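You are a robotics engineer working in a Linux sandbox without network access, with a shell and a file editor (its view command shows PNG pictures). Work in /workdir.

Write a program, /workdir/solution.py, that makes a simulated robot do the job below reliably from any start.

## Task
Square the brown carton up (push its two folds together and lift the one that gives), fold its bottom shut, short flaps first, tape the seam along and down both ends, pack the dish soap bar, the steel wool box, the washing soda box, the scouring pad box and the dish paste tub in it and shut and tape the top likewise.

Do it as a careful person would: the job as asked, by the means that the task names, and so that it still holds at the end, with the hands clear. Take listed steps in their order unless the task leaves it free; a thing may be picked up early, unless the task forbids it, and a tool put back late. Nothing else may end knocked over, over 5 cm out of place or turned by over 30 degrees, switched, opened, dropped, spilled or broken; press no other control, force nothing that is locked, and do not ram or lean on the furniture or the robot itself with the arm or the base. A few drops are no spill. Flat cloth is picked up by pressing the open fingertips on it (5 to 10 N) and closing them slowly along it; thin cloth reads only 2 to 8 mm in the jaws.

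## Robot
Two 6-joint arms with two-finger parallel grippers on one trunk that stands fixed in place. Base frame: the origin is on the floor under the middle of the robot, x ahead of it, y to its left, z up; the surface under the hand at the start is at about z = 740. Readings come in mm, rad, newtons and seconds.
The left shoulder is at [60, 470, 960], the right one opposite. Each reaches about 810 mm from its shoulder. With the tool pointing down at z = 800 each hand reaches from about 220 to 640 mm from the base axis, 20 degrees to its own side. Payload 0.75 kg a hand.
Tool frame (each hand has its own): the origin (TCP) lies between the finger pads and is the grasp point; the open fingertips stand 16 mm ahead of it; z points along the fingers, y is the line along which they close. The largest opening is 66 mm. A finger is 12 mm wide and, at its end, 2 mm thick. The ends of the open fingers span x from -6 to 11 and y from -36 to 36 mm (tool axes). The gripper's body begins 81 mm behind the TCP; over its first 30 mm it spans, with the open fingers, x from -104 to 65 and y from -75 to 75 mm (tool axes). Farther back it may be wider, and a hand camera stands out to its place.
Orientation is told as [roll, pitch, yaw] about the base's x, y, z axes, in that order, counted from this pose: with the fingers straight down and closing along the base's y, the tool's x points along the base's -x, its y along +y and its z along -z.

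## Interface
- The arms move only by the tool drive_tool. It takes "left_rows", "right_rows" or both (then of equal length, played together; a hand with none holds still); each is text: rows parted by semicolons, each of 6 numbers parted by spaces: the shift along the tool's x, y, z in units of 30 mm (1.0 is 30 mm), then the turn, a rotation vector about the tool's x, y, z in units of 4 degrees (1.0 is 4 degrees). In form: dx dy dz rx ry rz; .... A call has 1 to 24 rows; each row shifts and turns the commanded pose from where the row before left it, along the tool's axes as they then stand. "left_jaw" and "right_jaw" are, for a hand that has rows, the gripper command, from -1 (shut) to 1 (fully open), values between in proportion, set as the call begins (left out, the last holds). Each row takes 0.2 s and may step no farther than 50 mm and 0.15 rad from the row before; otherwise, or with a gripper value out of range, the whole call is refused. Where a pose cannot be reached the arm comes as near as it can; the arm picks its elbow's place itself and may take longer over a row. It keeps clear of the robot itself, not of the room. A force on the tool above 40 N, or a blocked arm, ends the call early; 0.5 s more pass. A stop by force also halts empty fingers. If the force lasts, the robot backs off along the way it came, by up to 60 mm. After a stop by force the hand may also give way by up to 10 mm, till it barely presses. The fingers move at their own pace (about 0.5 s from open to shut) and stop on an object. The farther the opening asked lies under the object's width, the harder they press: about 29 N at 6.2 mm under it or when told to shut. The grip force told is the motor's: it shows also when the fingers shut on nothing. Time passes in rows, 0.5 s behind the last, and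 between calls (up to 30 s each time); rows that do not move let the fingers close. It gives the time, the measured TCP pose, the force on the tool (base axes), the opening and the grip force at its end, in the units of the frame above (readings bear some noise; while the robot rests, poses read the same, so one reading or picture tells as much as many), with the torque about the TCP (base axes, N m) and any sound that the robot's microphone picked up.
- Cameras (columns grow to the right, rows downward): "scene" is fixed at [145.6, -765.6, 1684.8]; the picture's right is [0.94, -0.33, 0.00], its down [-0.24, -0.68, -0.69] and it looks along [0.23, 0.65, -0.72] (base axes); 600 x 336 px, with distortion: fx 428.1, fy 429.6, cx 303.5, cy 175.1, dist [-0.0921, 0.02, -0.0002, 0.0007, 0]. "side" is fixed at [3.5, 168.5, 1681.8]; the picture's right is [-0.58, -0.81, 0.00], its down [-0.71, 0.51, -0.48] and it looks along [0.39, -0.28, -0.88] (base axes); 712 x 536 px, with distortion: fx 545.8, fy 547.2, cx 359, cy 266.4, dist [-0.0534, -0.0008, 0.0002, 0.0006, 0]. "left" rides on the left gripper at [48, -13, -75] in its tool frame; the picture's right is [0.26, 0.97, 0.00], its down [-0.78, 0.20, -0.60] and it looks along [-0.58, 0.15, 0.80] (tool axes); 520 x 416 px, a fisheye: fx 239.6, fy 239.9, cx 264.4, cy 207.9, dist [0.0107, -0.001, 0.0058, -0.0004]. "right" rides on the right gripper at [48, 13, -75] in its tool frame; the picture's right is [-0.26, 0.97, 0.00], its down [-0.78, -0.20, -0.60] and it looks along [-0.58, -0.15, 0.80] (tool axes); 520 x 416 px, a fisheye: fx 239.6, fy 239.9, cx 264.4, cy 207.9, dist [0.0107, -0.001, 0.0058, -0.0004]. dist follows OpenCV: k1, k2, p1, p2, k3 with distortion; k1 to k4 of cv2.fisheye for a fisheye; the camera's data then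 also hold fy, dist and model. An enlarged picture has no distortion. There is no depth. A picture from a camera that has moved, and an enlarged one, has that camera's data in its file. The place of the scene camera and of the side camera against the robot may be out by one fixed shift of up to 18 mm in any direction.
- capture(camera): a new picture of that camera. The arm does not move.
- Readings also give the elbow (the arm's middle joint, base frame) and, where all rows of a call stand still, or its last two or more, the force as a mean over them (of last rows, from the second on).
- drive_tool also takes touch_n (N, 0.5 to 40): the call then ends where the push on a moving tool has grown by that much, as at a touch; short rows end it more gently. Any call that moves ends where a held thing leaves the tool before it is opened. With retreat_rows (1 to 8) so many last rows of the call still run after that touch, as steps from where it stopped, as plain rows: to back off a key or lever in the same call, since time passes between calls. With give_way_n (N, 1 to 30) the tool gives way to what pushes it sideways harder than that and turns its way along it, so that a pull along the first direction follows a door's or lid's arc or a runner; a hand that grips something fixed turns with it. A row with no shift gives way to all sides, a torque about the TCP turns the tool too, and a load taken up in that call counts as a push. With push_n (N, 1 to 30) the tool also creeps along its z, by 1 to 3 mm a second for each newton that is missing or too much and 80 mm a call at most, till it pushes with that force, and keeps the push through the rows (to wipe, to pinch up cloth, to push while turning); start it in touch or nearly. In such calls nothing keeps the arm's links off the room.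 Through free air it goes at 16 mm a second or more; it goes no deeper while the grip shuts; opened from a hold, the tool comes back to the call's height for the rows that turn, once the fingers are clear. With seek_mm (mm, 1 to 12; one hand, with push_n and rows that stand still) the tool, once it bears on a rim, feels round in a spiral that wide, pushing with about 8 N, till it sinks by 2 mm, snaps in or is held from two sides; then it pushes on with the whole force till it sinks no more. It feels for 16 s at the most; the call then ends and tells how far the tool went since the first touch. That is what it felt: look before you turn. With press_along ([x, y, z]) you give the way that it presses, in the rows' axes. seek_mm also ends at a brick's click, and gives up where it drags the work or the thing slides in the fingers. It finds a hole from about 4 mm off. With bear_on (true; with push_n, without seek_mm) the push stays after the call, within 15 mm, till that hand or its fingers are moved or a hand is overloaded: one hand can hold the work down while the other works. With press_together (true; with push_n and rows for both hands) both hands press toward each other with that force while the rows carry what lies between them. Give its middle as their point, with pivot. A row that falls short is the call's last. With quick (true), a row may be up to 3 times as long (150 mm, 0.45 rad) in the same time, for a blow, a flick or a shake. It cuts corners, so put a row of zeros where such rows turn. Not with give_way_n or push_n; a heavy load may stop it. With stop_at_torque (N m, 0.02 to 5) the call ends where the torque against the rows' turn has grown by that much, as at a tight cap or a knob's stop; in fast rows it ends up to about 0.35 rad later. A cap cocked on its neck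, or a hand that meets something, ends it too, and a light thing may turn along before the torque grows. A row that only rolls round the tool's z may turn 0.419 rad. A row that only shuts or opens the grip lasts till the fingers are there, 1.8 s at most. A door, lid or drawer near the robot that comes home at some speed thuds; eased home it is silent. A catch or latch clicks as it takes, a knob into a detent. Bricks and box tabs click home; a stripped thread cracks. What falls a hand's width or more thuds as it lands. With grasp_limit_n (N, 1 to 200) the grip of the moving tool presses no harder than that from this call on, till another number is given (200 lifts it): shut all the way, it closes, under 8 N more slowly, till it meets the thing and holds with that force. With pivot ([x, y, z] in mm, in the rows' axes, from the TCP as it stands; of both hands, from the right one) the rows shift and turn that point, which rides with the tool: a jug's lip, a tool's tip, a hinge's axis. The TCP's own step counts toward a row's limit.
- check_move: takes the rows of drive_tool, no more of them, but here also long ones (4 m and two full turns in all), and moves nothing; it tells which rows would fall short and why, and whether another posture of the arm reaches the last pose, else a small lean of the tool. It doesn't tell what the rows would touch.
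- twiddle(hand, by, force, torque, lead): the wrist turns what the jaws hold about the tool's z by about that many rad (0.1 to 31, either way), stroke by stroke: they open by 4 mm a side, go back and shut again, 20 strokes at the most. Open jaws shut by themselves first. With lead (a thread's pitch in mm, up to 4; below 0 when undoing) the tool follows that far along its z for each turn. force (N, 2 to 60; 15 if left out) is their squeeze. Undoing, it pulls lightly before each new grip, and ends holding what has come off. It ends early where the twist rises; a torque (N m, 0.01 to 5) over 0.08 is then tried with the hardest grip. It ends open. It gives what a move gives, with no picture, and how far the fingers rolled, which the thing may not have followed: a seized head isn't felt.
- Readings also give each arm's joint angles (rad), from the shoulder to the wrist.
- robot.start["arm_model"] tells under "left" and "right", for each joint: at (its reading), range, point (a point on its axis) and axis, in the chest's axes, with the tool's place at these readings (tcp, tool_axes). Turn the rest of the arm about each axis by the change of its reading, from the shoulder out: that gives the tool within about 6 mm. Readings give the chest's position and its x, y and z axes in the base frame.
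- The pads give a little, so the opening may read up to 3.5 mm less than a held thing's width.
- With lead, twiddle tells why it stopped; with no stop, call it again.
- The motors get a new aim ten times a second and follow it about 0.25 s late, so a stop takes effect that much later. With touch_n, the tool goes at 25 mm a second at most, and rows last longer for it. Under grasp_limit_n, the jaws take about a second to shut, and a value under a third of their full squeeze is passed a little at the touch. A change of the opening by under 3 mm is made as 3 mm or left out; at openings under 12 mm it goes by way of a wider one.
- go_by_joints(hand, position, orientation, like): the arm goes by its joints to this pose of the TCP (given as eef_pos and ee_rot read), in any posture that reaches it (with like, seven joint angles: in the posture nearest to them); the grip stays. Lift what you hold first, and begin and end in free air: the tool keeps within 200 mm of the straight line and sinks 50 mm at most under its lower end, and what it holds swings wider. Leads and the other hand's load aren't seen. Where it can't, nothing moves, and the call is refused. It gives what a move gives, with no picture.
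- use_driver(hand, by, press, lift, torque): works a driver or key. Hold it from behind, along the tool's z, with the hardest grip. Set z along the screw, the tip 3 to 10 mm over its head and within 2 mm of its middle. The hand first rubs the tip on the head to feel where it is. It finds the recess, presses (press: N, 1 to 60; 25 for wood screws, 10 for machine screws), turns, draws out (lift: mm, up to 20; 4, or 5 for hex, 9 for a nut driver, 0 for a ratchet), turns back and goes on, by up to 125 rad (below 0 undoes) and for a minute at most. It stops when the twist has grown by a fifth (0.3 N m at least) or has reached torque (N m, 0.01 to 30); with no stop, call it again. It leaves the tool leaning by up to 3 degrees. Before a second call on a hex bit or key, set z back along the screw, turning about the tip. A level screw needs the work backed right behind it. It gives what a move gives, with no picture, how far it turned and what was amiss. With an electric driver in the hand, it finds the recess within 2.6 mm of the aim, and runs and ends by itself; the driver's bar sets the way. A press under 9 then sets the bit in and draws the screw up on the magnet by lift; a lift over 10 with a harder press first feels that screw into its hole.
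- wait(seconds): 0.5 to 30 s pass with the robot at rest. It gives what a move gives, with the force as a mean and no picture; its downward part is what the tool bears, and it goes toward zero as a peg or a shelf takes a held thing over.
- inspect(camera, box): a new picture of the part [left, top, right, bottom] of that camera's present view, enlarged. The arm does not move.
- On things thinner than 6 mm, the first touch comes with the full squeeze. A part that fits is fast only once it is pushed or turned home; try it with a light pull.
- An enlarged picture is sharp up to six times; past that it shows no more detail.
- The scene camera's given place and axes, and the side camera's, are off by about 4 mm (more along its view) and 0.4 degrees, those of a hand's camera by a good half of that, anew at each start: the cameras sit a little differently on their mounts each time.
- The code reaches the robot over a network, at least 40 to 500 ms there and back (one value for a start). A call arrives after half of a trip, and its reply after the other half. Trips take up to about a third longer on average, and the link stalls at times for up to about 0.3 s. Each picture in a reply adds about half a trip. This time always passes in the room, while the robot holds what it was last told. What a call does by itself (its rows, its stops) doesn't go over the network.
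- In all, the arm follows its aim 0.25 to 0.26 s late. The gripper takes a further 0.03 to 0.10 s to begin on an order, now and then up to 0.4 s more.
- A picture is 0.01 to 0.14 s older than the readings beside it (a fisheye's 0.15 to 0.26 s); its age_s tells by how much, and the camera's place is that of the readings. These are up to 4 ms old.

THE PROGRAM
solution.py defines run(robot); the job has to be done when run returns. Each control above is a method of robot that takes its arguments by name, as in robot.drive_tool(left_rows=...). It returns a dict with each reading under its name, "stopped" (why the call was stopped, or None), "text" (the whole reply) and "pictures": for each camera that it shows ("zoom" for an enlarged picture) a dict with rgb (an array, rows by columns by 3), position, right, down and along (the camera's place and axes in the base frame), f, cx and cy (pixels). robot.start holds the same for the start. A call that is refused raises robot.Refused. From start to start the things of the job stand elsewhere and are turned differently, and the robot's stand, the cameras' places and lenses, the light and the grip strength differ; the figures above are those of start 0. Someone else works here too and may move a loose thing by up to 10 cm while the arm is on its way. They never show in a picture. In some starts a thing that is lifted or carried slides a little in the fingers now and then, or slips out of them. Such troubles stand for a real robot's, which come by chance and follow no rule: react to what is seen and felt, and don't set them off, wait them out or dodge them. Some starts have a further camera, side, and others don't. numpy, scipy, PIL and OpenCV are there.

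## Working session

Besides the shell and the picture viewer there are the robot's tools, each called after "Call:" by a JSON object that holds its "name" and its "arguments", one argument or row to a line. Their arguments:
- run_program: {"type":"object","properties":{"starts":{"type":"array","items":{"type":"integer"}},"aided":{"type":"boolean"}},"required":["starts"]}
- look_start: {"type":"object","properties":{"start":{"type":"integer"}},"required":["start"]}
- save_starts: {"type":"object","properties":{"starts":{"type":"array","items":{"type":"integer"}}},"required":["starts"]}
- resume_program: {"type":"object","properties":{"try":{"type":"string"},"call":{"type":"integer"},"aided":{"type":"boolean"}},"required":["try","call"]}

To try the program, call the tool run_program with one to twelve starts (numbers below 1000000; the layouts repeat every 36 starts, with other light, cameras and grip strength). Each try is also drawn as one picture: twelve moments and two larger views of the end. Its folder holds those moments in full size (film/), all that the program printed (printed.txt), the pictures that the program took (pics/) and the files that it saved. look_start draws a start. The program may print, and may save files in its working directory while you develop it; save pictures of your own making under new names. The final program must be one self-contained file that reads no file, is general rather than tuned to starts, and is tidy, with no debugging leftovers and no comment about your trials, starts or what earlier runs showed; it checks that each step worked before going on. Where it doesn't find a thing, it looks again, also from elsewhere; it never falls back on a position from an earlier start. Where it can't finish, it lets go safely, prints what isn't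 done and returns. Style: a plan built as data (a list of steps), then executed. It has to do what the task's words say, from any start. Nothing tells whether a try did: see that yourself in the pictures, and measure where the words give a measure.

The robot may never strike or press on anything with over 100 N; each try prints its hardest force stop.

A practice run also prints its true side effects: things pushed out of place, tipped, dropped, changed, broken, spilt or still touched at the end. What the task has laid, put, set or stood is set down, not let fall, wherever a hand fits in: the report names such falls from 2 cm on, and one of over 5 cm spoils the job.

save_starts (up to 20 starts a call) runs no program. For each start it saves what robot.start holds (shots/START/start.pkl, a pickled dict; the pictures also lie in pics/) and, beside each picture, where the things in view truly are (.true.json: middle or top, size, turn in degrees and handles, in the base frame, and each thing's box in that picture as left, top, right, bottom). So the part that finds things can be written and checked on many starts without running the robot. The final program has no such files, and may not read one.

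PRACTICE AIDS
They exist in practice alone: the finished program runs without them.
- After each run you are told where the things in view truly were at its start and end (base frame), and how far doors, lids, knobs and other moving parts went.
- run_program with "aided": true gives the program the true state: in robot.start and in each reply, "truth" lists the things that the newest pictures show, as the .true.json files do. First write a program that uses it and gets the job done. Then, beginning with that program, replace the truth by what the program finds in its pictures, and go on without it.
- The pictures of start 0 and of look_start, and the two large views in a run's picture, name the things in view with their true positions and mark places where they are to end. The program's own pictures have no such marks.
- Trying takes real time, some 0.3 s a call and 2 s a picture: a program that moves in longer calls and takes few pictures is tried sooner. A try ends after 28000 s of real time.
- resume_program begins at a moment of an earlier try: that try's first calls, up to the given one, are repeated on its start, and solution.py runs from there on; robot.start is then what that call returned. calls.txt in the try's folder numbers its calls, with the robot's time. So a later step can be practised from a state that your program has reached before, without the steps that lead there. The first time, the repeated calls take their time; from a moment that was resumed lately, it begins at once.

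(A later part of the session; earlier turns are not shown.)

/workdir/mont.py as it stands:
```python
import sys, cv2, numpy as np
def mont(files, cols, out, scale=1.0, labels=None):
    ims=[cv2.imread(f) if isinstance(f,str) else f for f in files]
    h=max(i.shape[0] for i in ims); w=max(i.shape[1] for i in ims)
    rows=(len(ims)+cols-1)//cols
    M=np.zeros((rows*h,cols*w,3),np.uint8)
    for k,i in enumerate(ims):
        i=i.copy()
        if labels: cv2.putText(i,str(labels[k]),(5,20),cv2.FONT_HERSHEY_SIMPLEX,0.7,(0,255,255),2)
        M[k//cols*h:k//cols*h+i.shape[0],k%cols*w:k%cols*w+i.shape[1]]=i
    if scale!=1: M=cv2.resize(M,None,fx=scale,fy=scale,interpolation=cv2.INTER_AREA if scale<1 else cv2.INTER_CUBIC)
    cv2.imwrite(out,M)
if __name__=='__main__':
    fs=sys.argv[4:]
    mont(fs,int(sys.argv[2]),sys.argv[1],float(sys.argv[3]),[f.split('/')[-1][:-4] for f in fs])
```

Call:
{"name": "run_program", "arguments": {
  "starts": [30,31,35,3,8,20,12,26],
  "aided": true
}}

```text
start 30: the program ran to its end; ended at 287 s after 149 calls; force stops 0; side effects: none; picture: runs/077_start30/film.png
truly, at the start (base frame, mm): brown carton middle [391.0, 120.0, 742.0], turned -90.0 degrees; dish soap bar middle [294.0, -205.0, 755.0], turned -88.0 degrees; brown carton inside top [346.0, 120.0, 813.0], turned -90.0 degrees; steel wool box middle [623.0, -295.0, 760.0], turned -3.0 degrees; washing soda box middle [383.0, -213.0, 758.0], turned -13.0 degrees; scouring pad box middle [482.0, -204.0, 759.0], turned -92.0 degrees; dish paste tub middle [621.0, -195.0, 759.0], turned -90.0 degrees; brown carton left bottom flap middle [309.0, 150.0, 748.0], turned to 0.0 degrees (shut 90.0, open 0.0); brown carton left wall middle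 [391.0, 150.0, 748.0], turned to 2.0 degrees (shut 90.0, open 0.0); brown carton front bottom flap middle [305.0, 120.0, 742.0], turned to 0.0 degrees (shut 90.0, open 0.0); brown carton left top flap middle [473.0, 150.0, 748.0], turned to 0.0 degrees (shut 90.0, open 0.0); brown carton back bottom flap middle [305.0, -20.0, 751.0], turned to 0.0 degrees (shut 90.0, open 0.0); brown carton front top flap middle [477.0, 120.0, 742.0], turned to 0.0 degrees (shut 90.0, open 0.0); brown carton back wall middle [391.0, -20.0, 751.0], turned to 178.0 degrees (shut 90.0, open 0.0); brown carton right bottom flap middle [309.0, -50.0, 744.0], turned to -0.0 degrees (shut 90.0, open 0.0); folded blue t-shirt middle [411.0, -374.0, 770.0], turned -89.0 degrees
truly, at the end (base frame, mm): brown carton middle [391.0, 120.0, 742.0], turned -90.0 degrees; dish soap bar middle [294.0, -205.0, 755.0], turned -88.0 degrees; brown carton inside top [346.0, 120.0, 813.0], turned -90.0 degrees; steel wool box middle [559.0, -308.0, 760.0], turned 25.0 degrees; washing soda box middle [383.0, -213.0, 758.0], turned -13.0 degrees; scouring pad box middle [466.0, -202.0, 759.0], turned -84.0 degrees; dish paste tub middle [518.0, -186.0, 759.0], turned -123.0 degrees; folded blue t-shirt middle [411.0, -374.0, 770.0], turned -89.0 degrees; brown carton left bottom flap middle [309.0, 150.0, 748.0], turned to 0.0 degrees (shut 90.0, open 0.0); brown carton left wall middle [391.0, 150.0, 748.0], turned to 2.0 degrees (shut 90.0, open 0.0); folded cream t-shirt middle [417.0, -369.0, 750.0], turned -91.0 degrees; brown carton front bottom flap middle [305.0, 120.0, 742.0], turned to 0.0 degrees (shut 90.0, open 0.0); brown carton right bottom flap middle [309.0, -50.0, 744.0], turned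 to -0.0 degrees (shut 90.0, open 0.0); brown carton right wall middle [391.0, -50.0, 744.0], turned to 2.0 degrees (shut 90.0, open 0.0); brown carton left top flap middle [473.0, 150.0, 748.0], turned to 0.0 degrees (shut 90.0, open 0.0); brown carton back bottom flap middle [305.0, -20.0, 751.0], turned to 0.0 degrees (shut 90.0, open 0.0)
truly, parts that move: brown carton left bottom flap turns from 90 (shut) to 0 (open) degrees: 0 at the start, 0 to 0 on the way, 0 at the end; brown carton left wall turns from 90 (shut) to 0 (open) degrees: 2 at the start, 2 to 2 on the way, 2 at the end; brown carton front bottom flap turns from 90 (shut) to 0 (open) degrees: 0 at the start, 0 to 0 on the way, 0 at the end; brown carton left top flap turns from 90 (shut) to 0 (open) degrees: 0 at the start, 0 to 0 on the way, 0 at the end; brown carton back bottom flap turns from 90 (shut) to 0 (open) degrees: 0 at the start, 0 to 0 on the way, 0 at the end; brown carton front top flap turns from 90 (shut) to 0 (open) degrees: 0 at the start, 0 to 0 on the way, 0 at the end; brown carton back wall turns from 90 (shut) to 0 (open) degrees: 178 at the start, 178 to 178 on the way, 178 at the end; brown carton right bottom flap turns from 90 (shut) to 0 (open) degrees: -0 at the start, -0 to -0 on the way, -0 at the end
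undone ['lay', 'show']

start 31: the program ran to its end; ended at 327 s after 185 calls; force stops 0; side effects: none; picture: runs/077_start31/film.png
truly, at the start (base frame, mm): brown carton middle [405.0, 157.0, 742.0], turned -108.0 degrees; dish soap bar middle [509.0, -145.0, 755.0], turned 90.0 degrees; brown carton inside top [363.0, 171.0, 813.0], turned -108.0 degrees; steel wool box middle [688.0, -237.0, 760.0], turned 91.0 degrees; washing soda box middle [363.0, -148.0, 758.0], turned 155.0 degrees; scouring pad box middle [599.0, -246.0, 759.0], turned -36.0 degrees; dish paste tub middle [610.0, -133.0, 759.0], turned -156.0 degrees; brown carton left bottom flap middle [336.0, 212.0, 748.0], turned to 0.0 degrees (shut 90.0, open 0.0); brown carton front bottom flap middle [323.0, 185.0, 742.0], turned to 0.0 degrees (shut 90.0, open 0.0); brown carton left wall middle [415.0, 186.0, 748.0], turned to 2.0 degrees (shut 90.0, open 0.0); brown carton back bottom flap middle [279.0, 52.0, 751.0], turned to 0.0 degrees (shut 90.0, open 0.0); brown carton back wall middle [361.0, 24.0, 751.0], turned to 178.0 degrees (shut 90.0, open 0.0); brown carton left top flap middle [493.0, 160.0, 748.0], turned to 0.0 degrees (shut 90.0, open 0.0); brown carton front top flap middle [487.0, 130.0, 742.0], turned to 0.0 degrees (shut 90.0, open 0.0); purple t-shirt middle [487.0, -555.0, 762.0], its own corners (two of the hem, then the upper outer ends) [[454.0, -575.0, 746.0], [435.0, -564.0, 742.0], [507.0, -608.0, 743.0], [416.0, -507.0, 741.0]], the middle of its top edge [530.0, -538.0, 744.0], 25% lying open; brown carton back top flap middle [443.0, -3.0, 751.0], turned to 0.0 degrees (shut 90.0, open 0.0)
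truly, at the end (base frame, mm): brown carton middle [405.0, 157.0, 742.0], turned -108.0 degrees; dish soap bar middle [657.0, -340.0, 755.0], turned 25.0 degrees; brown carton inside top [363.0, 171.0, 813.0], turned -108.0 degrees; steel wool box middle [688.0, -237.0, 760.0], turned 91.0 degrees; washing soda box middle [281.0, -175.0, 758.0], turned -86.0 degrees; scouring pad box middle [599.0, -246.0, 759.0], turned -36.0 degrees; dish paste tub middle [563.0, -315.0, 759.0], turned -171.0 degrees; folded blue t-shirt middle [411.0, -324.0, 770.0], turned -89.0 degrees; brown carton left bottom flap middle [336.0, 212.0, 748.0], turned to 0.0 degrees (shut 90.0, open 0.0); folded cream t-shirt middle [417.0, -319.0, 750.0], turned -91.0 degrees; brown carton front bottom flap middle [323.0, 185.0, 742.0], turned to 0.0 degrees (shut 90.0, open 0.0); brown carton left wall middle [415.0, 186.0, 748.0], turned to 2.0 degrees (shut 90.0, open 0.0); red tape gun middle [604.0, -166.0, 796.0], turned 109.0 degrees; brown carton right top flap middle [429.0, -30.0, 744.0], turned to -0.0 degrees (shut 90.0, open 0.0); brown carton right wall middle [351.0, -4.0, 744.0], turned to 2.0 degrees (shut 90.0, open 0.0); brown carton left top flap middle [493.0, 160.0, 748.0], turned to 0.0 degrees (shut 90.0, open 0.0)
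truly, parts that move: brown carton left bottom flap turns from 90 (shut) to 0 (open) degrees: 0 at the start, 0 to 0 on the way, 0 at the end; brown carton front bottom flap turns from 90 (shut) to 0 (open) degrees: 0 at the start, 0 to 0 on the way, 0 at the end; brown carton left wall turns from 90 (shut) to 0 (open) degrees: 2 at the start, 2 to 2 on the way, 2 at the end; brown carton back bottom flap turns from 90 (shut) to 0 (open) degrees: 0 at the start, 0 to 0 on the way, 0 at the end; brown carton back wall turns from 90 (shut) to 0 (open) degrees: 178 at the start, 178 to 178 on the way, 178 at the end; brown carton left top flap turns from 90 (shut) to 0 (open) degrees: 0 at the start, 0 to 0 on the way, 0 at the end; brown carton front top flap turns from 90 (shut) to 0 (open) degrees: 0 at the start, 0 to 0 on the way, 0 at the end; brown carton back top flap turns from 90 (shut) to 0 (open) degrees: 0 at the start, 0 to 0 on the way, 0 at the end
undone ['lay', 'show']

start 35: the program ran to its end; ended at 246 s after 145 calls; force stops 0; side effects: none; picture: runs/077_start35/film.png
truly, at the start (base frame, mm): dish soap bar middle [335.0, -221.0, 755.0], turned -54.0 degrees; brown carton inside top [436.0, 67.0, 813.0], turned -107.0 degrees; steel wool box middle [676.0, -303.0, 760.0], turned 164.0 degrees; washing soda box middle [446.0, -262.0, 758.0], turned -168.0 degrees; scouring pad box middle [548.0, -263.0, 759.0], turned 13.0 degrees; dish paste tub middle [666.0, -215.0, 759.0], turned 20.0 degrees; folded blue t-shirt middle [461.0, -424.0, 770.0], turned -89.0 degrees; brown carton left bottom flap middle [409.0, 107.0, 748.0], turned to 0.0 degrees (shut 90.0, open 0.0); brown carton front bottom flap middle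 [396.0, 79.0, 742.0], turned to 0.0 degrees (shut 90.0, open 0.0); folded cream t-shirt middle [467.0, -419.0, 750.0], turned -91.0 degrees; brown carton right top flap middle [509.0, -132.0, 744.0], turned to -0.0 degrees (shut 90.0, open 0.0); brown carton right wall middle [430.0, -108.0, 744.0], turned to 2.0 degrees (shut 90.0, open 0.0); brown carton back bottom flap middle [356.0, -55.0, 751.0], turned to 0.0 degrees (shut 90.0, open 0.0); brown carton back top flap middle [522.0, -104.0, 751.0], turned to 0.0 degrees (shut 90.0, open 0.0); brown carton left wall middle [488.0, 84.0, 748.0], turned to 2.0 degrees (shut 90.0, open 0.0); brown carton back wall middle [439.0, -79.0, 751.0], turned to 178.0 degrees (shut 90.0, open 0.0)
truly, at the end (base frame, mm): brown carton middle [466.0, 55.0, 742.0], turned -106.0 degrees; dish soap bar middle [335.0, -221.0, 755.0], turned -54.0 degrees; brown carton inside top [423.0, 67.0, 814.0], turned -106.0 degrees; steel wool box middle [676.0, -303.0, 760.0], turned 164.0 degrees; washing soda box middle [446.0, -262.0, 758.0], turned -168.0 degrees; scouring pad box middle [636.0, -441.0, 759.0], turned 2.0 degrees; dish paste tub middle [634.0, -364.0, 759.0], turned 7.0 degrees; brown carton right bottom flap middle [340.0, -87.0, 744.0], turned to 0.1 degrees (shut 90.0, open 0.0); brown carton right wall middle [420.0, -109.0, 744.0], turned to 2.0 degrees (shut 90.0, open 0.0); brown carton back bottom flap middle [345.0, -57.0, 750.0], turned to 0.0 degrees (shut 90.0, open 0.0); brown carton back wall middle [428.0, -80.0, 751.0], turned to 178.0 degrees (shut 90.0, open 0.0); brown carton left bottom flap middle [394.0, 106.0, 748.0], turned to 0.0 degrees (shut 90.0, open 0.0); brown carton right top flap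 middle [499.0, -131.0, 744.0], turned to -0.4 degrees (shut 90.0, open 0.0); brown carton back top flap middle [511.0, -103.0, 750.0], turned to 0.9 degrees (shut 90.0, open 0.0); folded blue t-shirt middle [461.0, -424.0, 770.0], turned -89.0 degrees; brown carton front bottom flap middle [383.0, 78.0, 742.0], turned to 0.3 degrees (shut 90.0, open 0.0)
truly, parts that move: brown carton left bottom flap turns from 90 (shut) to 0 (open) degrees: 0 at the start, 0 to 0 on the way, 0 at the end; brown carton front bottom flap turns from 90 (shut) to 0 (open) degrees: 0 at the start, 0 to 0.3 on the way, 0.3 at the end; brown carton right top flap turns from 90 (shut) to 0 (open) degrees: -0 at the start, -0.4 to -0 on the way, -0.4 at the end; brown carton right wall turns from 90 (shut) to 0 (open) degrees: 2 at the start, 2 to 2 on the way, 2 at the end; brown carton back bottom flap turns from 90 (shut) to 0 (open) degrees: 0 at the start, 0 to 0 on the way, 0 at the end; brown carton back top flap turns from 90 (shut) to 0 (open) degrees: 0 at the start, 0 to 0.9 on the way, 0.9 at the end; brown carton left wall turns from 90 (shut) to 0 (open) degrees: 2 at the start, 2 to 2 on the way, 2 at the end; brown carton back wall turns from 90 (shut) to 0 (open) degrees: 178 at the start, 178 to 178 on the way, 178 at the end
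undone ['take', 'lay']

start 3: the program ran to its end; ended at 287 s after 130 calls; force stops 0; side effects: none; picture: runs/077_start3/film.png
truly, at the start (base frame, mm): brown carton middle [441.0, 70.0, 742.0], turned -90.0 degrees; dish soap bar middle [347.0, -230.0, 755.0], turned -94.0 degrees; brown carton inside top [396.0, 70.0, 813.0], turned -90.0 degrees; steel wool box middle [425.0, -255.0, 760.0], turned -92.0 degrees; washing soda box middle [506.0, -255.0, 758.0], turned -89.0 degrees; scouring pad box middle [596.0, -247.0, 759.0], turned 72.0 degrees; dish paste tub middle [713.0, -333.0, 759.0], turned 21.0 degrees; brown carton left bottom flap middle [359.0, 100.0, 748.0], turned to 0.0 degrees (shut 90.0, open 0.0); brown carton front bottom flap middle [355.0, 70.0, 742.0], turned to 0.0 degrees (shut 90.0, open 0.0); brown carton left wall middle [441.0, 100.0, 748.0], turned to 2.0 degrees (shut 90.0, open 0.0); brown carton back bottom flap middle [355.0, -70.0, 751.0], turned to 0.0 degrees (shut 90.0, open 0.0); brown carton left top flap middle [523.0, 100.0, 748.0], turned to 0.0 degrees (shut 90.0, open 0.0); brown carton back wall middle [441.0, -70.0, 751.0], turned to 178.0 degrees (shut 90.0, open 0.0); brown carton front top flap middle [527.0, 70.0, 742.0], turned to 0.0 degrees (shut 90.0, open 0.0); brown carton right bottom flap middle [359.0, -100.0, 744.0], turned to -0.0 degrees (shut 90.0, open 0.0); brown carton right wall middle [441.0, -100.0, 744.0], turned to 2.0 degrees (shut 90.0, open 0.0)
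truly, at the end (base frame, mm): brown carton middle [439.0, 73.0, 742.0], turned -90.0 degrees; dish soap bar middle [347.0, -230.0, 755.0], turned -94.0 degrees; brown carton inside top [395.0, 73.0, 813.0], turned -90.0 degrees; steel wool box middle [425.0, -255.0, 760.0], turned -92.0 degrees; washing soda box middle [506.0, -255.0, 758.0], turned -89.0 degrees; scouring pad box middle [651.0, -402.0, 759.0], turned 3.0 degrees; dish paste tub middle [713.0, -333.0, 759.0], turned 21.0 degrees; brown carton right bottom flap middle [355.0, -96.0, 744.0], turned to -0.0 degrees (shut 90.0, open 0.0); brown carton back bottom flap middle [352.0, -66.0, 751.0], turned to 0.0 degrees (shut 90.0, open 0.0); brown carton right wall middle [438.0, -97.0, 744.0], turned to 2.0 degrees (shut 90.0, open 0.0); brown carton back wall middle [438.0, -67.0, 751.0], turned to 178.0 degrees (shut 90.0, open 0.0); brown carton left bottom flap middle [357.0, 104.0, 748.0], turned to 0.0 degrees (shut 90.0, open 0.0); brown carton left wall middle [439.0, 103.0, 748.0], turned to 2.0 degrees (shut 90.0, open 0.0); brown carton right top flap middle [520.0, -98.0, 744.0], turned to -0.0 degrees (shut 90.0, open 0.0); folded blue t-shirt middle [460.0, -434.0, 770.0], turned -97.0 degrees; brown carton front bottom flap middle [353.0, 74.0, 742.0], turned to 0.0 degrees (shut 90.0, open 0.0)
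truly, parts that move: brown carton left bottom flap turns from 90 (shut) to 0 (open) degrees: 0 at the start, 0 to 0 on the way, 0 at the end; brown carton front bottom flap turns from 90 (shut) to 0 (open) degrees: 0 at the start, 0 to 0 on the way, 0 at the end; brown carton left wall turns from 90 (shut) to 0 (open) degrees: 2 at the start, 2 to 2 on the way, 2 at the end; brown carton back bottom flap turns from 90 (shut) to 0 (open) degrees: 0 at the start, 0 to 0 on the way, 0 at the end; brown carton left top flap turns from 90 (shut) to 0 (open) degrees: 0 at the start, 0 to 0 on the way, 0 at the end; brown carton back wall turns from 90 (shut) to 0 (open) degrees: 178 at the start, 178 to 178 on the way, 178 at the end; brown carton front top flap turns from 90 (shut) to 0 (open) degrees: 0 at the start, 0 to 0 on the way, 0 at the end; brown carton right bottom flap turns from 90 (shut) to 0 (open) degrees: -0 at the start, -0 to -0 on the way, -0 at the end
undone ['lay', 'show']

start 8: the program crashed; ended at 304 s after 140 calls; force stops 0; side effects: ct soda was dropped, not set down; washing soda box was let fall 8 cm into its place; picture: runs/077_start8/film.png
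truly, at the start (base frame, mm): brown carton middle [449.0, 155.0, 742.0], turned -77.0 degrees; dish soap bar middle [328.0, -123.0, 755.0], turned -84.0 degrees; brown carton inside top [405.0, 145.0, 813.0], turned -77.0 degrees; steel wool box middle [411.0, -150.0, 760.0], turned -84.0 degrees; washing soda box middle [534.0, -158.0, 758.0], turned 81.0 degrees; scouring pad box middle [724.0, -210.0, 759.0], turned 122.0 degrees; dish paste tub middle [618.0, -151.0, 759.0], turned -69.0 degrees; brown carton left bottom flap middle [362.0, 166.0, 748.0], turned to 0.0 degrees (shut 90.0, open 0.0); brown carton front bottom flap middle [365.0, 135.0, 742.0], turned to 0.0 degrees (shut 90.0, open 0.0); brown carton left wall middle [442.0, 184.0, 748.0], turned to 2.0 degrees (shut 90.0, open 0.0); brown carton back bottom flap middle [396.0, -1.0, 751.0], turned to 0.0 degrees (shut 90.0, open 0.0); purple t-shirt middle [537.0, -555.0, 762.0], its own corners (two of the hem, then the upper outer ends) [[504.0, -575.0, 746.0], [485.0, -564.0, 742.0], [557.0, -608.0, 743.0], [466.0, -507.0, 741.0]], the middle of its top edge [580.0, -538.0, 744.0], 25% lying open; brown carton back wall middle [480.0, 19.0, 751.0], turned to 178.0 degrees (shut 90.0, open 0.0); brown carton left top flap middle [522.0, 203.0, 748.0], turned to 0.0 degrees (shut 90.0, open 0.0); brown carton right wall middle [487.0, -11.0, 744.0], turned to 2.0 degrees (shut 90.0, open 0.0); brown carton front top flap middle [533.0, 174.0, 742.0], turned to 0.0 degrees (shut 90.0, open 0.0)
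truly, at the end (base frame, mm): brown carton middle [444.0, 153.0, 742.0], turned -81.0 degrees; dish soap bar middle [328.0, -123.0, 755.0], turned -84.0 degrees; brown carton inside top [400.0, 146.0, 813.0], turned -81.0 degrees; steel wool box middle [411.0, -150.0, 760.0], turned -84.0 degrees; washing soda box middle [488.0, -172.0, 775.0], turned 100.0 degrees; scouring pad box middle [724.0, -210.0, 759.0], turned 122.0 degrees; dish paste tub middle [624.0, -233.0, 759.0], turned -75.0 degrees; folded blue t-shirt middle [461.0, -324.0, 770.0], turned -89.0 degrees; folded cream t-shirt middle [467.0, -319.0, 750.0], turned -91.0 degrees; purple t-shirt middle [537.0, -555.0, 762.0], its own corners (two of the hem, then the upper outer ends) [[504.0, -575.0, 746.0], [485.0, -564.0, 742.0], [557.0, -608.0, 743.0], [466.0, -507.0, 741.0]], the middle of its top edge [580.0, -538.0, 744.0], 25% lying open; brown carton right wall middle [470.0, -15.0, 744.0], turned to 2.0 degrees (shut 90.0, open 0.0); brown carton right top flap middle [552.0, -3.0, 744.0], turned to -0.0 degrees (shut 90.0, open 0.0); brown carton right bottom flap middle [389.0, -28.0, 744.0], turned to -0.0 degrees (shut 90.0, open 0.0); brown carton back wall middle [466.0, 15.0, 751.0], turned to 178.0 degrees (shut 90.0, open 0.0); brown carton back top flap middle [551.0, 28.0, 751.0], turned to 0.0 degrees (shut 90.0, open 0.0); red tape gun middle [650.0, 3.0, 769.0], turned 92.0 degrees
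truly, parts that move: brown carton left bottom flap turns from 90 (shut) to 0 (open) degrees: 0 at the start, 0 to 0 on the way, 0 at the end; brown carton front bottom flap turns from 90 (shut) to 0 (open) degrees: 0 at the start, 0 to 0 on the way, 0 at the end; brown carton left wall turns from 90 (shut) to 0 (open) degrees: 2 at the start, 2 to 2 on the way, 2 at the end; brown carton back bottom flap turns from 90 (shut) to 0 (open) degrees: 0 at the start, 0 to 0 on the way, 0 at the end; brown carton back wall turns from 90 (shut) to 0 (open) degrees: 178 at the start, 178 to 178 on the way, 178 at the end; brown carton left top flap turns from 90 (shut) to 0 (open) degrees: 0 at the start, 0 to 0 on the way, 0 at the end; brown carton right wall turns from 90 (shut) to 0 (open) degrees: 2 at the start, 2 to 2 on the way, 2 at the end; brown carton front top flap turns from 90 (shut) to 0 (open) degrees: 0 at the start, 0 to 0 on the way, 0 at the end
Traceback (most recent call last):
  File "solution.py", line 2262, in run
    if EXTRA: return exec(open(EXTRA).read(), dict(globals(), job=job, rig=job.rig))
                     ~~~~^^^^^^^^^^^^^^^^^^^^^^^^^^^^^^^^^^^^^^^^^^^^^^^^^^^^^^^^^^^
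  File "<string>", line 5, in <module>
  File "solution.py", line 2010, in clear_work_area
    depth = pick(job, good)
  File "solution.py", line 1949, in pick
    roll_back(job, good)
    ~~~~~~~~~^^^^^^^^^^^
  File "solution.py", line 1915, in roll_back
    require(spot and not good.is_round, f"the {good.name} was not found")
    ~~~~~~~^^^^^^^^^^^^^^^^^^^^^^^^^^^^^^^^^^^^^^^^^^^^^^^^^^^^^^^^^^^^^^
  File "solution.py", line 21, in require
    raise Trouble(complaint)
devsol.Trouble: the washing soda box was not found

start 20: the program ran to its end; ended at 247 s after 135 calls; force stops 0; side effects: none; picture: runs/077_start20/film.png
truly, at the start (base frame, mm): brown carton middle [441.0, 70.0, 742.0], turned -90.0 degrees; dish soap bar middle [344.0, -255.0, 755.0], turned -88.0 degrees; brown carton inside top [396.0, 70.0, 813.0], turned -90.0 degrees; steel wool box middle [425.0, -255.0, 760.0], turned -92.0 degrees; washing soda box middle [506.0, -255.0, 758.0], turned -89.0 degrees; scouring pad box middle [587.0, -255.0, 759.0], turned -91.0 degrees; dish paste tub middle [650.0, -343.0, 759.0], turned -104.0 degrees; brown carton left wall middle [441.0, 100.0, 748.0], turned to 2.0 degrees (shut 90.0, open 0.0); brown carton left bottom flap middle [359.0, 100.0, 748.0], turned to 0.0 degrees (shut 90.0, open 0.0); folded blue t-shirt middle [461.0, -424.0, 770.0], turned -89.0 degrees; brown carton front bottom flap middle [355.0, 70.0, 742.0], turned to 0.0 degrees (shut 90.0, open 0.0); folded cream t-shirt middle [467.0, -419.0, 750.0], turned -91.0 degrees; brown carton left top flap middle [523.0, 100.0, 748.0], turned to 0.0 degrees (shut 90.0, open 0.0); brown carton front top flap middle [527.0, 70.0, 742.0], turned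 to 0.0 degrees (shut 90.0, open 0.0); brown carton back wall middle [441.0, -70.0, 751.0], turned to 178.0 degrees (shut 90.0, open 0.0); brown carton back bottom flap middle [355.0, -70.0, 751.0], turned to 0.0 degrees (shut 90.0, open 0.0)
truly, at the end (base frame, mm): brown carton middle [440.0, 72.0, 742.0], turned -91.0 degrees; dish soap bar middle [344.0, -255.0, 755.0], turned -88.0 degrees; brown carton inside top [395.0, 73.0, 813.0], turned -91.0 degrees; steel wool box middle [425.0, -255.0, 760.0], turned -92.0 degrees; washing soda box middle [506.0, -255.0, 758.0], turned -89.0 degrees; scouring pad box middle [645.0, -422.0, 759.0], turned 165.0 degrees; dish paste tub middle [650.0, -343.0, 759.0], turned -104.0 degrees; brown carton right bottom flap middle [354.0, -96.0, 744.0], turned to -0.0 degrees (shut 90.0, open 0.0); brown carton back bottom flap middle [351.0, -66.0, 751.0], turned to 0.0 degrees (shut 90.0, open 0.0); red tape gun middle [562.0, -289.0, 798.0], turned 84.0 degrees; brown carton right wall middle [436.0, -98.0, 744.0], turned to 2.0 degrees (shut 90.0, open 0.0); brown carton left bottom flap middle [358.0, 104.0, 748.0], turned to 0.0 degrees (shut 90.0, open 0.0); brown carton back wall middle [437.0, -68.0, 751.0], turned to 178.0 degrees (shut 90.0, open 0.0); brown carton left wall middle [441.0, 102.0, 748.0], turned to 2.0 degrees (shut 90.0, open 0.0); folded blue t-shirt middle [460.0, -426.0, 770.0], turned -90.0 degrees; brown carton front bottom flap middle [354.0, 74.0, 742.0], turned to 0.0 degrees (shut 90.0, open 0.0)
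truly, parts that move: brown carton left wall turns from 90 (shut) to 0 (open) degrees: 2 at the start, 2 to 2 on the way, 2 at the end; brown carton left bottom flap turns from 90 (shut) to 0 (open) degrees: 0 at the start, 0 to 0 on the way, 0 at the end; brown carton front bottom flap turns from 90 (shut) to 0 (open) degrees: 0 at the start, 0 to 0 on the way, 0 at the end; brown carton left top flap turns from 90 (shut) to 0 (open) degrees: 0 at the start, 0 to 0 on the way, 0 at the end; brown carton front top flap turns from 90 (shut) to 0 (open) degrees: 0 at the start, 0 to 0 on the way, 0 at the end; brown carton back wall turns from 90 (shut) to 0 (open) degrees: 178 at the start, 178 to 178 on the way, 178 at the end; brown carton back bottom flap turns from 90 (shut) to 0 (open) degrees: 0 at the start, 0 to 0 on the way, 0 at the end; brown carton right bottom flap turns from 90 (shut) to 0 (open) degrees: -0 at the start, -0 to -0 on the way, -0 at the end
undone ['lay', 'show']

start 12: the program ran to its end; ended at 538 s after 248 calls; force stops 0; side effects: none; picture: runs/077_start12/film.png
truly, at the start (base frame, mm): brown carton middle [424.0, 135.0, 742.0], turned -99.0 degrees; dish soap bar middle [334.0, -181.0, 755.0], turned -87.0 degrees; brown carton inside top [380.0, 143.0, 813.0], turned -99.0 degrees; steel wool box middle [425.0, -174.0, 760.0], turned -78.0 degrees; washing soda box middle [506.0, -178.0, 758.0], turned -106.0 degrees; scouring pad box middle [596.0, -193.0, 759.0], turned -105.0 degrees; dish paste tub middle [690.0, -268.0, 759.0], turned -3.0 degrees; brown carton left bottom flap middle [347.0, 178.0, 748.0], turned to 0.0 degrees (shut 90.0, open 0.0); brown carton front bottom flap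 middle [338.0, 149.0, 742.0], turned to 0.0 degrees (shut 90.0, open 0.0); brown carton left wall middle [429.0, 165.0, 748.0], turned to 2.0 degrees (shut 90.0, open 0.0); brown carton back bottom flap middle [316.0, 11.0, 751.0], turned to 0.0 degrees (shut 90.0, open 0.0); brown carton back wall middle [401.0, -3.0, 751.0], turned to 178.0 degrees (shut 90.0, open 0.0); brown carton right bottom flap middle [315.0, -19.0, 744.0], turned to -0.0 degrees (shut 90.0, open 0.0); brown carton right wall middle [397.0, -33.0, 744.0], turned to 2.0 degrees (shut 90.0, open 0.0); brown carton left top flap middle [510.0, 152.0, 748.0], turned to 0.0 degrees (shut 90.0, open 0.0); brown carton front top flap middle [509.0, 122.0, 742.0], turned to 0.0 degrees (shut 90.0, open 0.0)
truly, at the end (base frame, mm): brown carton middle [407.0, 141.0, 742.0], turned -103.0 degrees; dish soap bar middle [334.0, -181.0, 755.0], turned -87.0 degrees; brown carton inside top [363.0, 151.0, 814.0], turned -103.0 degrees; steel wool box middle [625.0, -487.0, 760.0], turned -179.0 degrees; washing soda box middle [643.0, -414.0, 758.0], turned 166.0 degrees; scouring pad box middle [638.0, -330.0, 759.0], turned 154.0 degrees; dish paste tub middle [690.0, -268.0, 759.0], turned -3.0 degrees; brown carton left bottom flap middle [334.0, 189.0, 748.0], turned to 0.0 degrees (shut 90.0, open 0.0); brown carton left wall middle [414.0, 170.0, 748.0], turned to 2.0 degrees (shut 90.0, open 0.0); brown carton front bottom flap middle [323.0, 160.0, 742.0], turned to 0.1 degrees (shut 90.0, open 0.0); folded blue t-shirt middle [461.0, -374.0, 770.0], turned -89.0 degrees; brown carton right wall middle [368.0, -25.0, 744.0], turned to 2.0 degrees (shut 90.0, open 0.0); red tape gun middle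 [599.0, -237.0, 795.0], turned 82.0 degrees; brown carton right top flap middle [448.0, -44.0, 744.0], turned to -0.4 degrees (shut 90.0, open 0.0); folded cream t-shirt middle [467.0, -369.0, 750.0], turned -91.0 degrees; brown carton back wall middle [375.0, 4.0, 751.0], turned to 178.0 degrees (shut 90.0, open 0.0)
truly, parts that move: brown carton left bottom flap turns from 90 (shut) to 0 (open) degrees: 0 at the start, 0 to 0 on the way, 0 at the end; brown carton front bottom flap turns from 90 (shut) to 0 (open) degrees: 0 at the start, 0 to 0.1 on the way, 0.1 at the end; brown carton left wall turns from 90 (shut) to 0 (open) degrees: 2 at the start, 2 to 2 on the way, 2 at the end; brown carton back bottom flap turns from 90 (shut) to 0 (open) degrees: 0 at the start, 0 to 0 on the way, 0 at the end; brown carton back wall turns from 90 (shut) to 0 (open) degrees: 178 at the start, 178 to 178 on the way, 178 at the end; brown carton right bottom flap turns from 90 (shut) to 0 (open) degrees: -0 at the start, -0 to -0 on the way, 0 at the end; brown carton right wall turns from 90 (shut) to 0 (open) degrees: 2 at the start, 2 to 2 on the way, 2 at the end; brown carton left top flap turns from 90 (shut) to 0 (open) degrees: 0 at the start, 0 to 0 on the way, 0 at the end
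undone ['lay', 'show']

start 26: the program ran to its end; ended at 262 s after 145 calls; force stops 0; side effects: none; picture: runs/077_start26/film.png
truly, at the start (base frame, mm): brown carton middle [391.0, 120.0, 742.0], turned -90.0 degrees; dish soap bar middle [294.0, -205.0, 755.0], turned -88.0 degrees; brown carton inside top [346.0, 120.0, 813.0], turned -90.0 degrees; steel wool box middle [375.0, -205.0, 760.0], turned -92.0 degrees; washing soda box middle [456.0, -205.0, 758.0], turned -89.0 degrees; scouring pad box middle [537.0, -205.0, 759.0], turned -91.0 degrees; dish paste tub middle [656.0, -283.0, 759.0], turned -178.0 degrees; brown carton left bottom flap middle [309.0, 150.0, 748.0], turned to 0.0 degrees (shut 90.0, open 0.0); brown carton front bottom flap middle [305.0, 120.0, 742.0], turned to 0.0 degrees (shut 90.0, open 0.0); brown carton right bottom flap middle [309.0, -50.0, 744.0], turned to -0.0 degrees (shut 90.0, open 0.0); brown carton back bottom flap middle [305.0, -20.0, 751.0], turned to 0.0 degrees (shut 90.0, open 0.0); brown carton right wall middle [391.0, -50.0, 744.0], turned to 2.0 degrees (shut 90.0, open 0.0); brown carton left wall middle [391.0, 150.0, 748.0], turned to 2.0 degrees (shut 90.0, open 0.0); brown carton back wall middle [391.0, -20.0, 751.0], turned to 178.0 degrees (shut 90.0, open 0.0); brown carton right top flap middle [473.0, -50.0, 744.0], turned to -0.0 degrees (shut 90.0, open 0.0); brown carton back top flap middle [477.0, -20.0, 751.0], turned to 0.0 degrees (shut 90.0, open 0.0)
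truly, at the end (base frame, mm): brown carton middle [391.0, 120.0, 742.0], turned -90.0 degrees; dish soap bar middle [294.0, -205.0, 755.0], turned -88.0 degrees; brown carton inside top [346.0, 120.0, 813.0], turned -90.0 degrees; steel wool box middle [375.0, -205.0, 760.0], turned -92.0 degrees; washing soda box middle [456.0, -205.0, 758.0], turned -89.0 degrees; scouring pad box middle [637.0, -207.0, 759.0], turned -155.0 degrees; dish paste tub middle [656.0, -283.0, 759.0], turned -178.0 degrees; folded blue t-shirt middle [411.0, -374.0, 770.0], turned -89.0 degrees; red tape gun middle [534.0, -165.0, 798.0], turned 72.0 degrees; brown carton left bottom flap middle [309.0, 150.0, 748.0], turned to 0.0 degrees (shut 90.0, open 0.0); brown carton left wall middle [391.0, 150.0, 748.0], turned to 2.0 degrees (shut 90.0, open 0.0); folded cream t-shirt middle [417.0, -369.0, 750.0], turned -91.0 degrees; brown carton right bottom flap middle [309.0, -50.0, 744.0], turned to -0.0 degrees (shut 90.0, open 0.0); brown carton front bottom flap middle [305.0, 120.0, 742.0], turned to 0.0 degrees (shut 90.0, open 0.0); brown carton right wall middle [391.0, -50.0, 744.0], turned to 2.0 degrees (shut 90.0, open 0.0); brown carton back bottom flap middle [305.0, -20.0, 751.0], turned to 0.0 degrees (shut 90.0, open 0.0)
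truly, parts that move: brown carton left bottom flap turns from 90 (shut) to 0 (open) degrees: 0 at the start, 0 to 0 on the way, 0 at the end; brown carton front bottom flap turns from 90 (shut) to 0 (open) degrees: 0 at the start, 0 to 0 on the way, 0 at the end; brown carton right bottom flap turns from 90 (shut) to 0 (open) degrees: -0 at the start, -0 to -0 on the way, -0 at the end; brown carton back bottom flap turns from 90 (shut) to 0 (open) degrees: 0 at the start, 0 to 0 on the way, 0 at the end; brown carton right wall turns from 90 (shut) to 0 (open) degrees: 2 at the start, 2 to 2 on the way, 2 at the end; brown carton left wall turns from 90 (shut) to 0 (open) degrees: 2 at the start, 2 to 2 on the way, 2 at the end; brown carton back wall turns from 90 (shut) to 0 (open) degrees: 178 at the start, 178 to 178 on the way, 178 at the end; brown carton right top flap turns from 90 (shut) to 0 (open) degrees: -0 at the start, -0 to -0 on the way, -0 at the end
undone ['lay', 'show']
```

```bash
cd /workdir; for s in 30 31 35 3 20 12 26; do echo "--- $s"; grep -E "ARM|TRUE|AFTER|Could|fallen:|upright|tipped" runs/077_start$s/log.txt | cut -c1-170 | head -30; done; echo; tail -30 runs/077_start8/log.txt | cut -c1-220
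```

```text
--- 30
ARM ('lay_gun_down', 0) 59
TRUE dropped [('red tape gun', [716.0, -148.0, 769.0], 100.0, 0)]
Could not lay: slip
   eyes #89 fallen: [696.45, -109.19, 100.77] 0.96 314
   eyes #89 fallen: [685.94, -69.58, 40.89] 0.22 75
   eyes #104 fallen: [656.85, -90.63, 74.69] 0.93 306
   eyes #104 fallen: [626.14, -63.93, 61.51] 0.1 35
   eyes #117 fallen: [645.55, -88.5, 66.71] 0.96 322
   eyes #117 fallen: [568.47, -267.29, -83.6] 0.2 65
   eyes #135 fallen: [525.31, -173.07, -115.94] 0.46 172
   eyes #135 fallen: [599.9, 58.38, 41.32] 0.38 111
   eyes #139 fallen: [525.09, -173.54, -115.94] 0.49 290
   eyes #139 fallen: [535.87, 97.92, 96.68] 0.09 50
Could not lay: the fallen tape gun was not found
   eyes #144 fallen: [525.18, -173.26, -116.03] 0.46 172
   eyes #144 fallen: [599.53, 59.7, 43.4] 0.37 103
   eyes #148 fallen: [524.92, -173.6, -116.04] 0.49 290
   eyes #148 fallen: [539.48, 98.02, 95.14] 0.11 59
Could not lay: the fallen tape gun was not found
--- 31
ARM ('lay_gun_down', 0) 145
TRUE dropped [('red tape gun', [604.0, -166.0, 796.0], 109.0, 90)]
Could not lay: slip
   eyes #171 fallen: [588.92, -135.98, 105.56] 0.37 121
   eyes #171 fallen: [600.24, -286.66, -68.19] 0.24 63
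   eyes #175 fallen: [589.65, -135.43, 105.54] 0.35 181
   eyes #175 fallen: [630.03, -295.65, -50.11] 0.14 56
Could not lay: the fallen tape gun was not found
   eyes #180 fallen: [585.94, -136.23, 106.58] 0.34 109
   eyes #180 fallen: [601.34, -286.21, -66.61] 0.19 50
   eyes #184 fallen: [589.78, -136.09, 105.62] 0.35 182
   eyes #184 fallen: [603.84, -284.23, -67.81] 0.17 69
Could not lay: the fallen tape gun was not found
--- 35
ARM ('take_gun', 0) 117
TRUE dropped [('red tape gun', [588.0, -109.0, 772.0], 49.0, 4)]
Could not take: slip
   eyes #139 fallen: [481.3, -296.5, -130.4] 0.59 176
   eyes #139 fallen: [544.88, -143.26, 38.37] 0.19 63
Could not take: the handle of the tape gun points out of reach
   eyes #144 fallen: [481.54, -296.36, -130.38] 0.58 176
   eyes #144 fallen: [622.26, -47.85, 41.33] 0.17 61
Could not take: the handle of the tape gun points out of reach
--- 3
ARM ('lay_gun_down', 0) 83
TRUE dropped [('red tape gun', [636.0, -307.0, 782.0], 68.0, 13)]
Could not lay: slip
   eyes #116 fallen: [674.59, -174.93, 73.18] 0.2 59
   eyes #116 fallen: [610.13, -285.36, -56.35] 0.31 93
   eyes #120 fallen: [626.33, -171.88, 88.19] 0.14 75
   eyes #120 fallen: [609.66, -284.89, -56.12] 0.27 120
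Could not lay: the fallen tape gun was not found
   eyes #125 fallen: [628.99, -173.01, 87.6] 0.16 51
   eyes #125 fallen: [614.54, -213.7, 57.89] 0.13 42
   eyes #129 fallen: [668.99, -175.21, 75.28] 0.16 79
   eyes #129 fallen: [609.49, -285.18, -55.54] 0.27 120
Could not lay: the fallen tape gun was not found
--- 20
ARM ('lay_gun_down', 0) 92
TRUE dropped [('red tape gun', [562.0, -289.0, 798.0], 84.0, 90)]
Could not lay: slip
   eyes #121 fallen: [500.35, -164.94, 105.43] 0.26 87
   eyes #121 fallen: [574.52, -243.27, 10.31] 0.13 41
   eyes #125 fallen: [500.38, -164.86, 105.46] 0.21 100
   eyes #125 fallen: [551.35, -320.62, -61.36] 0.33 115
Could not lay: the fallen tape gun was not found
   eyes #130 fallen: [622.22, -307.76, -47.71] 0.19 62
   eyes #130 fallen: [550.78, -321.16, -62.09] 0.35 93
   eyes #134 fallen: [620.58, -309.25, -48.5] 0.15 69
   eyes #134 fallen: [551.02, -320.75, -61.8] 0.32 110
Could not lay: the fallen tape gun was not found
--- 12
ARM ('take_gun', 0) 129
TRUE dropped [('red tape gun', [580.0, -79.0, 769.0], 56.0, 0)]
Could not take: slip
   eyes #151 fallen: [594.46, -45.57, 56.27] 0.97 345
   eyes #151 fallen: [594.54, -40.52, 44.72] 0.19 67
   eyes #170 fallen: [601.99, 40.68, 67.66] 0.98 335
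   eyes #170 fallen: [600.95, 56.17, 52.48] 0.18 72
TRUE after [('red tape gun', [601.0, 1.0, 769.0], 67.0, 0)]
AFTER [609.1  35.7   0. ] 67.34798115578747 False 201
ARM ('lay_gun_down', 1) 204
TRUE dropped [('red tape gun', [599.0, -237.0, 795.0], 82.0, 90)]
Could not lay: slip
   eyes #234 fallen: [558.42, -106.18, 98.16] 0.2 67
   eyes #234 fallen: [567.23, -273.17, -60.64] 0.36 115
   eyes #238 fallen: [554.94, -113.76, 100.3] 0.16 89
   eyes #238 fallen: [575.56, -269.26, -60.82] 0.29 128
Could not lay: the fallen tape gun was not found
   eyes #243 fallen: [557.64, -107.09, 98.95] 0.19 65
   eyes #243 fallen: [567.21, -273.2, -60.69] 0.35 110
   eyes #247 fallen: [556.19, -113.1, 100.08] 0.15 82
   eyes #247 fallen: [567.72, -267.82, -59.2] 0.32 133
Could not lay: the fallen tape gun was not found
--- 26
ARM ('lay_gun_down', 0) 96
TRUE dropped [('red tape gun', [534.0, -165.0, 798.0], 72.0, 90)]
Could not lay: slip
   eyes #131 fallen: [546.94, -119.7, 70.5] 0.36 119
   eyes #131 fallen: [517.68, -194.84, -50.8] 0.25 73
   eyes #135 fallen: [540.53, -119.73, 73.72] 0.28 151
   eyes #135 fallen: [518.35, -193.22, -54.33] 0.18 82
Could not lay: the fallen tape gun was not found
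   eyes #140 fallen: [546.99, -119.95, 70.57] 0.35 115
   eyes #140 fallen: [518.09, -194.77, -51.22] 0.26 74
   eyes #144 fallen: [541.07, -120.15, 73.66] 0.28 148
   eyes #144 fallen: [518.64, -193.29, -55.0] 0.19 84
Could not lay: the fallen tape gun was not found

   eyes #48 fit: [635.85, 40.94, 92.3] 0.96 95
   eyes #57 washing soda box: [532.07, -156.14, 81.85] 0.91
   eyes #57 dish paste tub: [618.75, -146.87, 290.48] 0.75
   eyes #57 scouring pad box: [720.04, -209.62, 121.07] 0.79
   eyes #57 steel wool box: [409.14, -149.2, 275.99] 0.79
   eyes #57 dish soap bar: [325.83, -122.72, 277.98] 0.6
   eyes #59 dish paste tub: [618.44, -146.38, 289.99] 0.68
   eyes #68 dish paste tub: [600.27, -159.07, 289.85] 0.65
   eyes #74 last dish paste tub: [600.12, -158.41, 289.97] 0.64 [-0.15, 0.66]
   rig 75 reached [ 0.8 -0.   1.8]
#80 taken: r[ 599.7 -159.2  764.7] d[-0.6 -0.2 -0.3] F[1. 1. 0.] w56  box[455.   84.  746.5] 99 tilt0
#85 set down: r[ 622.5 -230.4  764.7] d[ 2.5 -0.5  1.7] F[3. 1. 2.] w56  box[455.   84.  746.5] 99 tilt0
   eyes #89 washing soda box: [532.11, -156.31, 80.66] 0.94
   eyes #95 last washing soda box: [531.0, -157.04, 81.57] 0.72 [-1.11, -0.73]
   rig 96 reached [ 1.8 -1.4  1.4]
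#101 taken: r[ 536.5 -134.6  767.7] d[0.9 1.  0.7] F[ 4.  1. -0.] w44  box[455.   84.  746.5] 99 tilt0
   eyes #104 washing soda box: [499.36, -164.19, 71.89] 0.47
   eyes #104 washing soda box: [496.38, -169.34, 73.44] 0.51
   eyes #106 washing soda box: [498.6, -160.69, 70.31] 0.44
   eyes #106 washing soda box: [491.27, -166.41, 87.14] 0.53
   eyes #108 washing soda box: [499.59, -164.54, 72.45] 0.45
   eyes #108 washing soda box: [498.11, -164.31, 73.8] 0.53
   eyes #116 washing soda box: [253.09, -114.11, 90.06] 0.6
   eyes #116 dish paste tub: [622.8, -230.48, 279.55] 0.83
   eyes #116 scouring pad box: [720.21, -209.24, 121.42] 0.8
   eyes #116 steel wool box: [409.57, -149.21, 275.5] 0.78
   eyes #116 dish soap bar: [325.71, -122.84, 278.1] 0.62
   eyes #124 washing soda box: [251.55, -89.37, 89.83] 0.59
   eyes #132 washing soda box: [257.37, -116.82, 89.65] 0.63
   eyes #140 washing soda box: [467.24, -183.72, 210.0] 0.64
```

```bash
cd /workdir && python3 mont.py v/a.png 4 0.62 $(for s in 31 20 12 26 3 35 30; do ls runs/077_start$s/*n_dropped.png | tail -1; done) runs/077_start8/film/11*.png; ls runs/077_start8/ runs/077_start8/pics | tr '\n' ' ' | cut -c1-900; grep -n "\[1[0-9][0-9]\]\|\[9[0-9]\]" runs/077_start8/log.txt | cut -c1-300; sed -n 98,106p runs/077_start8/calls.txt | cut -c1-200
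```

```text
runs/077_start8/: 046_n_dragged.png 080_n_taken.png 085_n_set_down.png 101_n_taken.png calls.txt film film.png log.txt pics printed.txt seen.pkl solution.py  runs/077_start8/pics: 000_left.json 000_left.png 000_right.json 000_right.png 000_scene.json 000_scene.png 000_side.json 000_side.png 002_left.json 002_left.png 003_right.json 003_right.png 006_left.json 006_left.png 009_left.json 009_left.png 011_left.json 011_left.png 014_left.json 014_left.png 016_left.json 016_left.png 019_left.json 019_left.png 021_left.json 021_left.png 024_left.json 024_left.png 028_right.json 028_right.png 030_right.json 030_right.png 033_right.json 033_right.png 035_right.json 035_right.png 038_right.json 038_right.png 040_right.json 040_right.png 043_right.json 043_right.png 045_right.json 045_right.png 059_zoom.json 059_zoom.png 062_left.json 062_left.png 066_right.json 066_right.png 068_right.json 068_ri
98 201.6 s drive_tool
99 202.8 s drive_tool
100 204.9 s drive_tool
101 205.3 s inspect
102 208.1 s drive_tool
103 210.2 s drive_tool
104 210.5 s capture
105 213.9 s drive_tool
106 214.2 s capture
```

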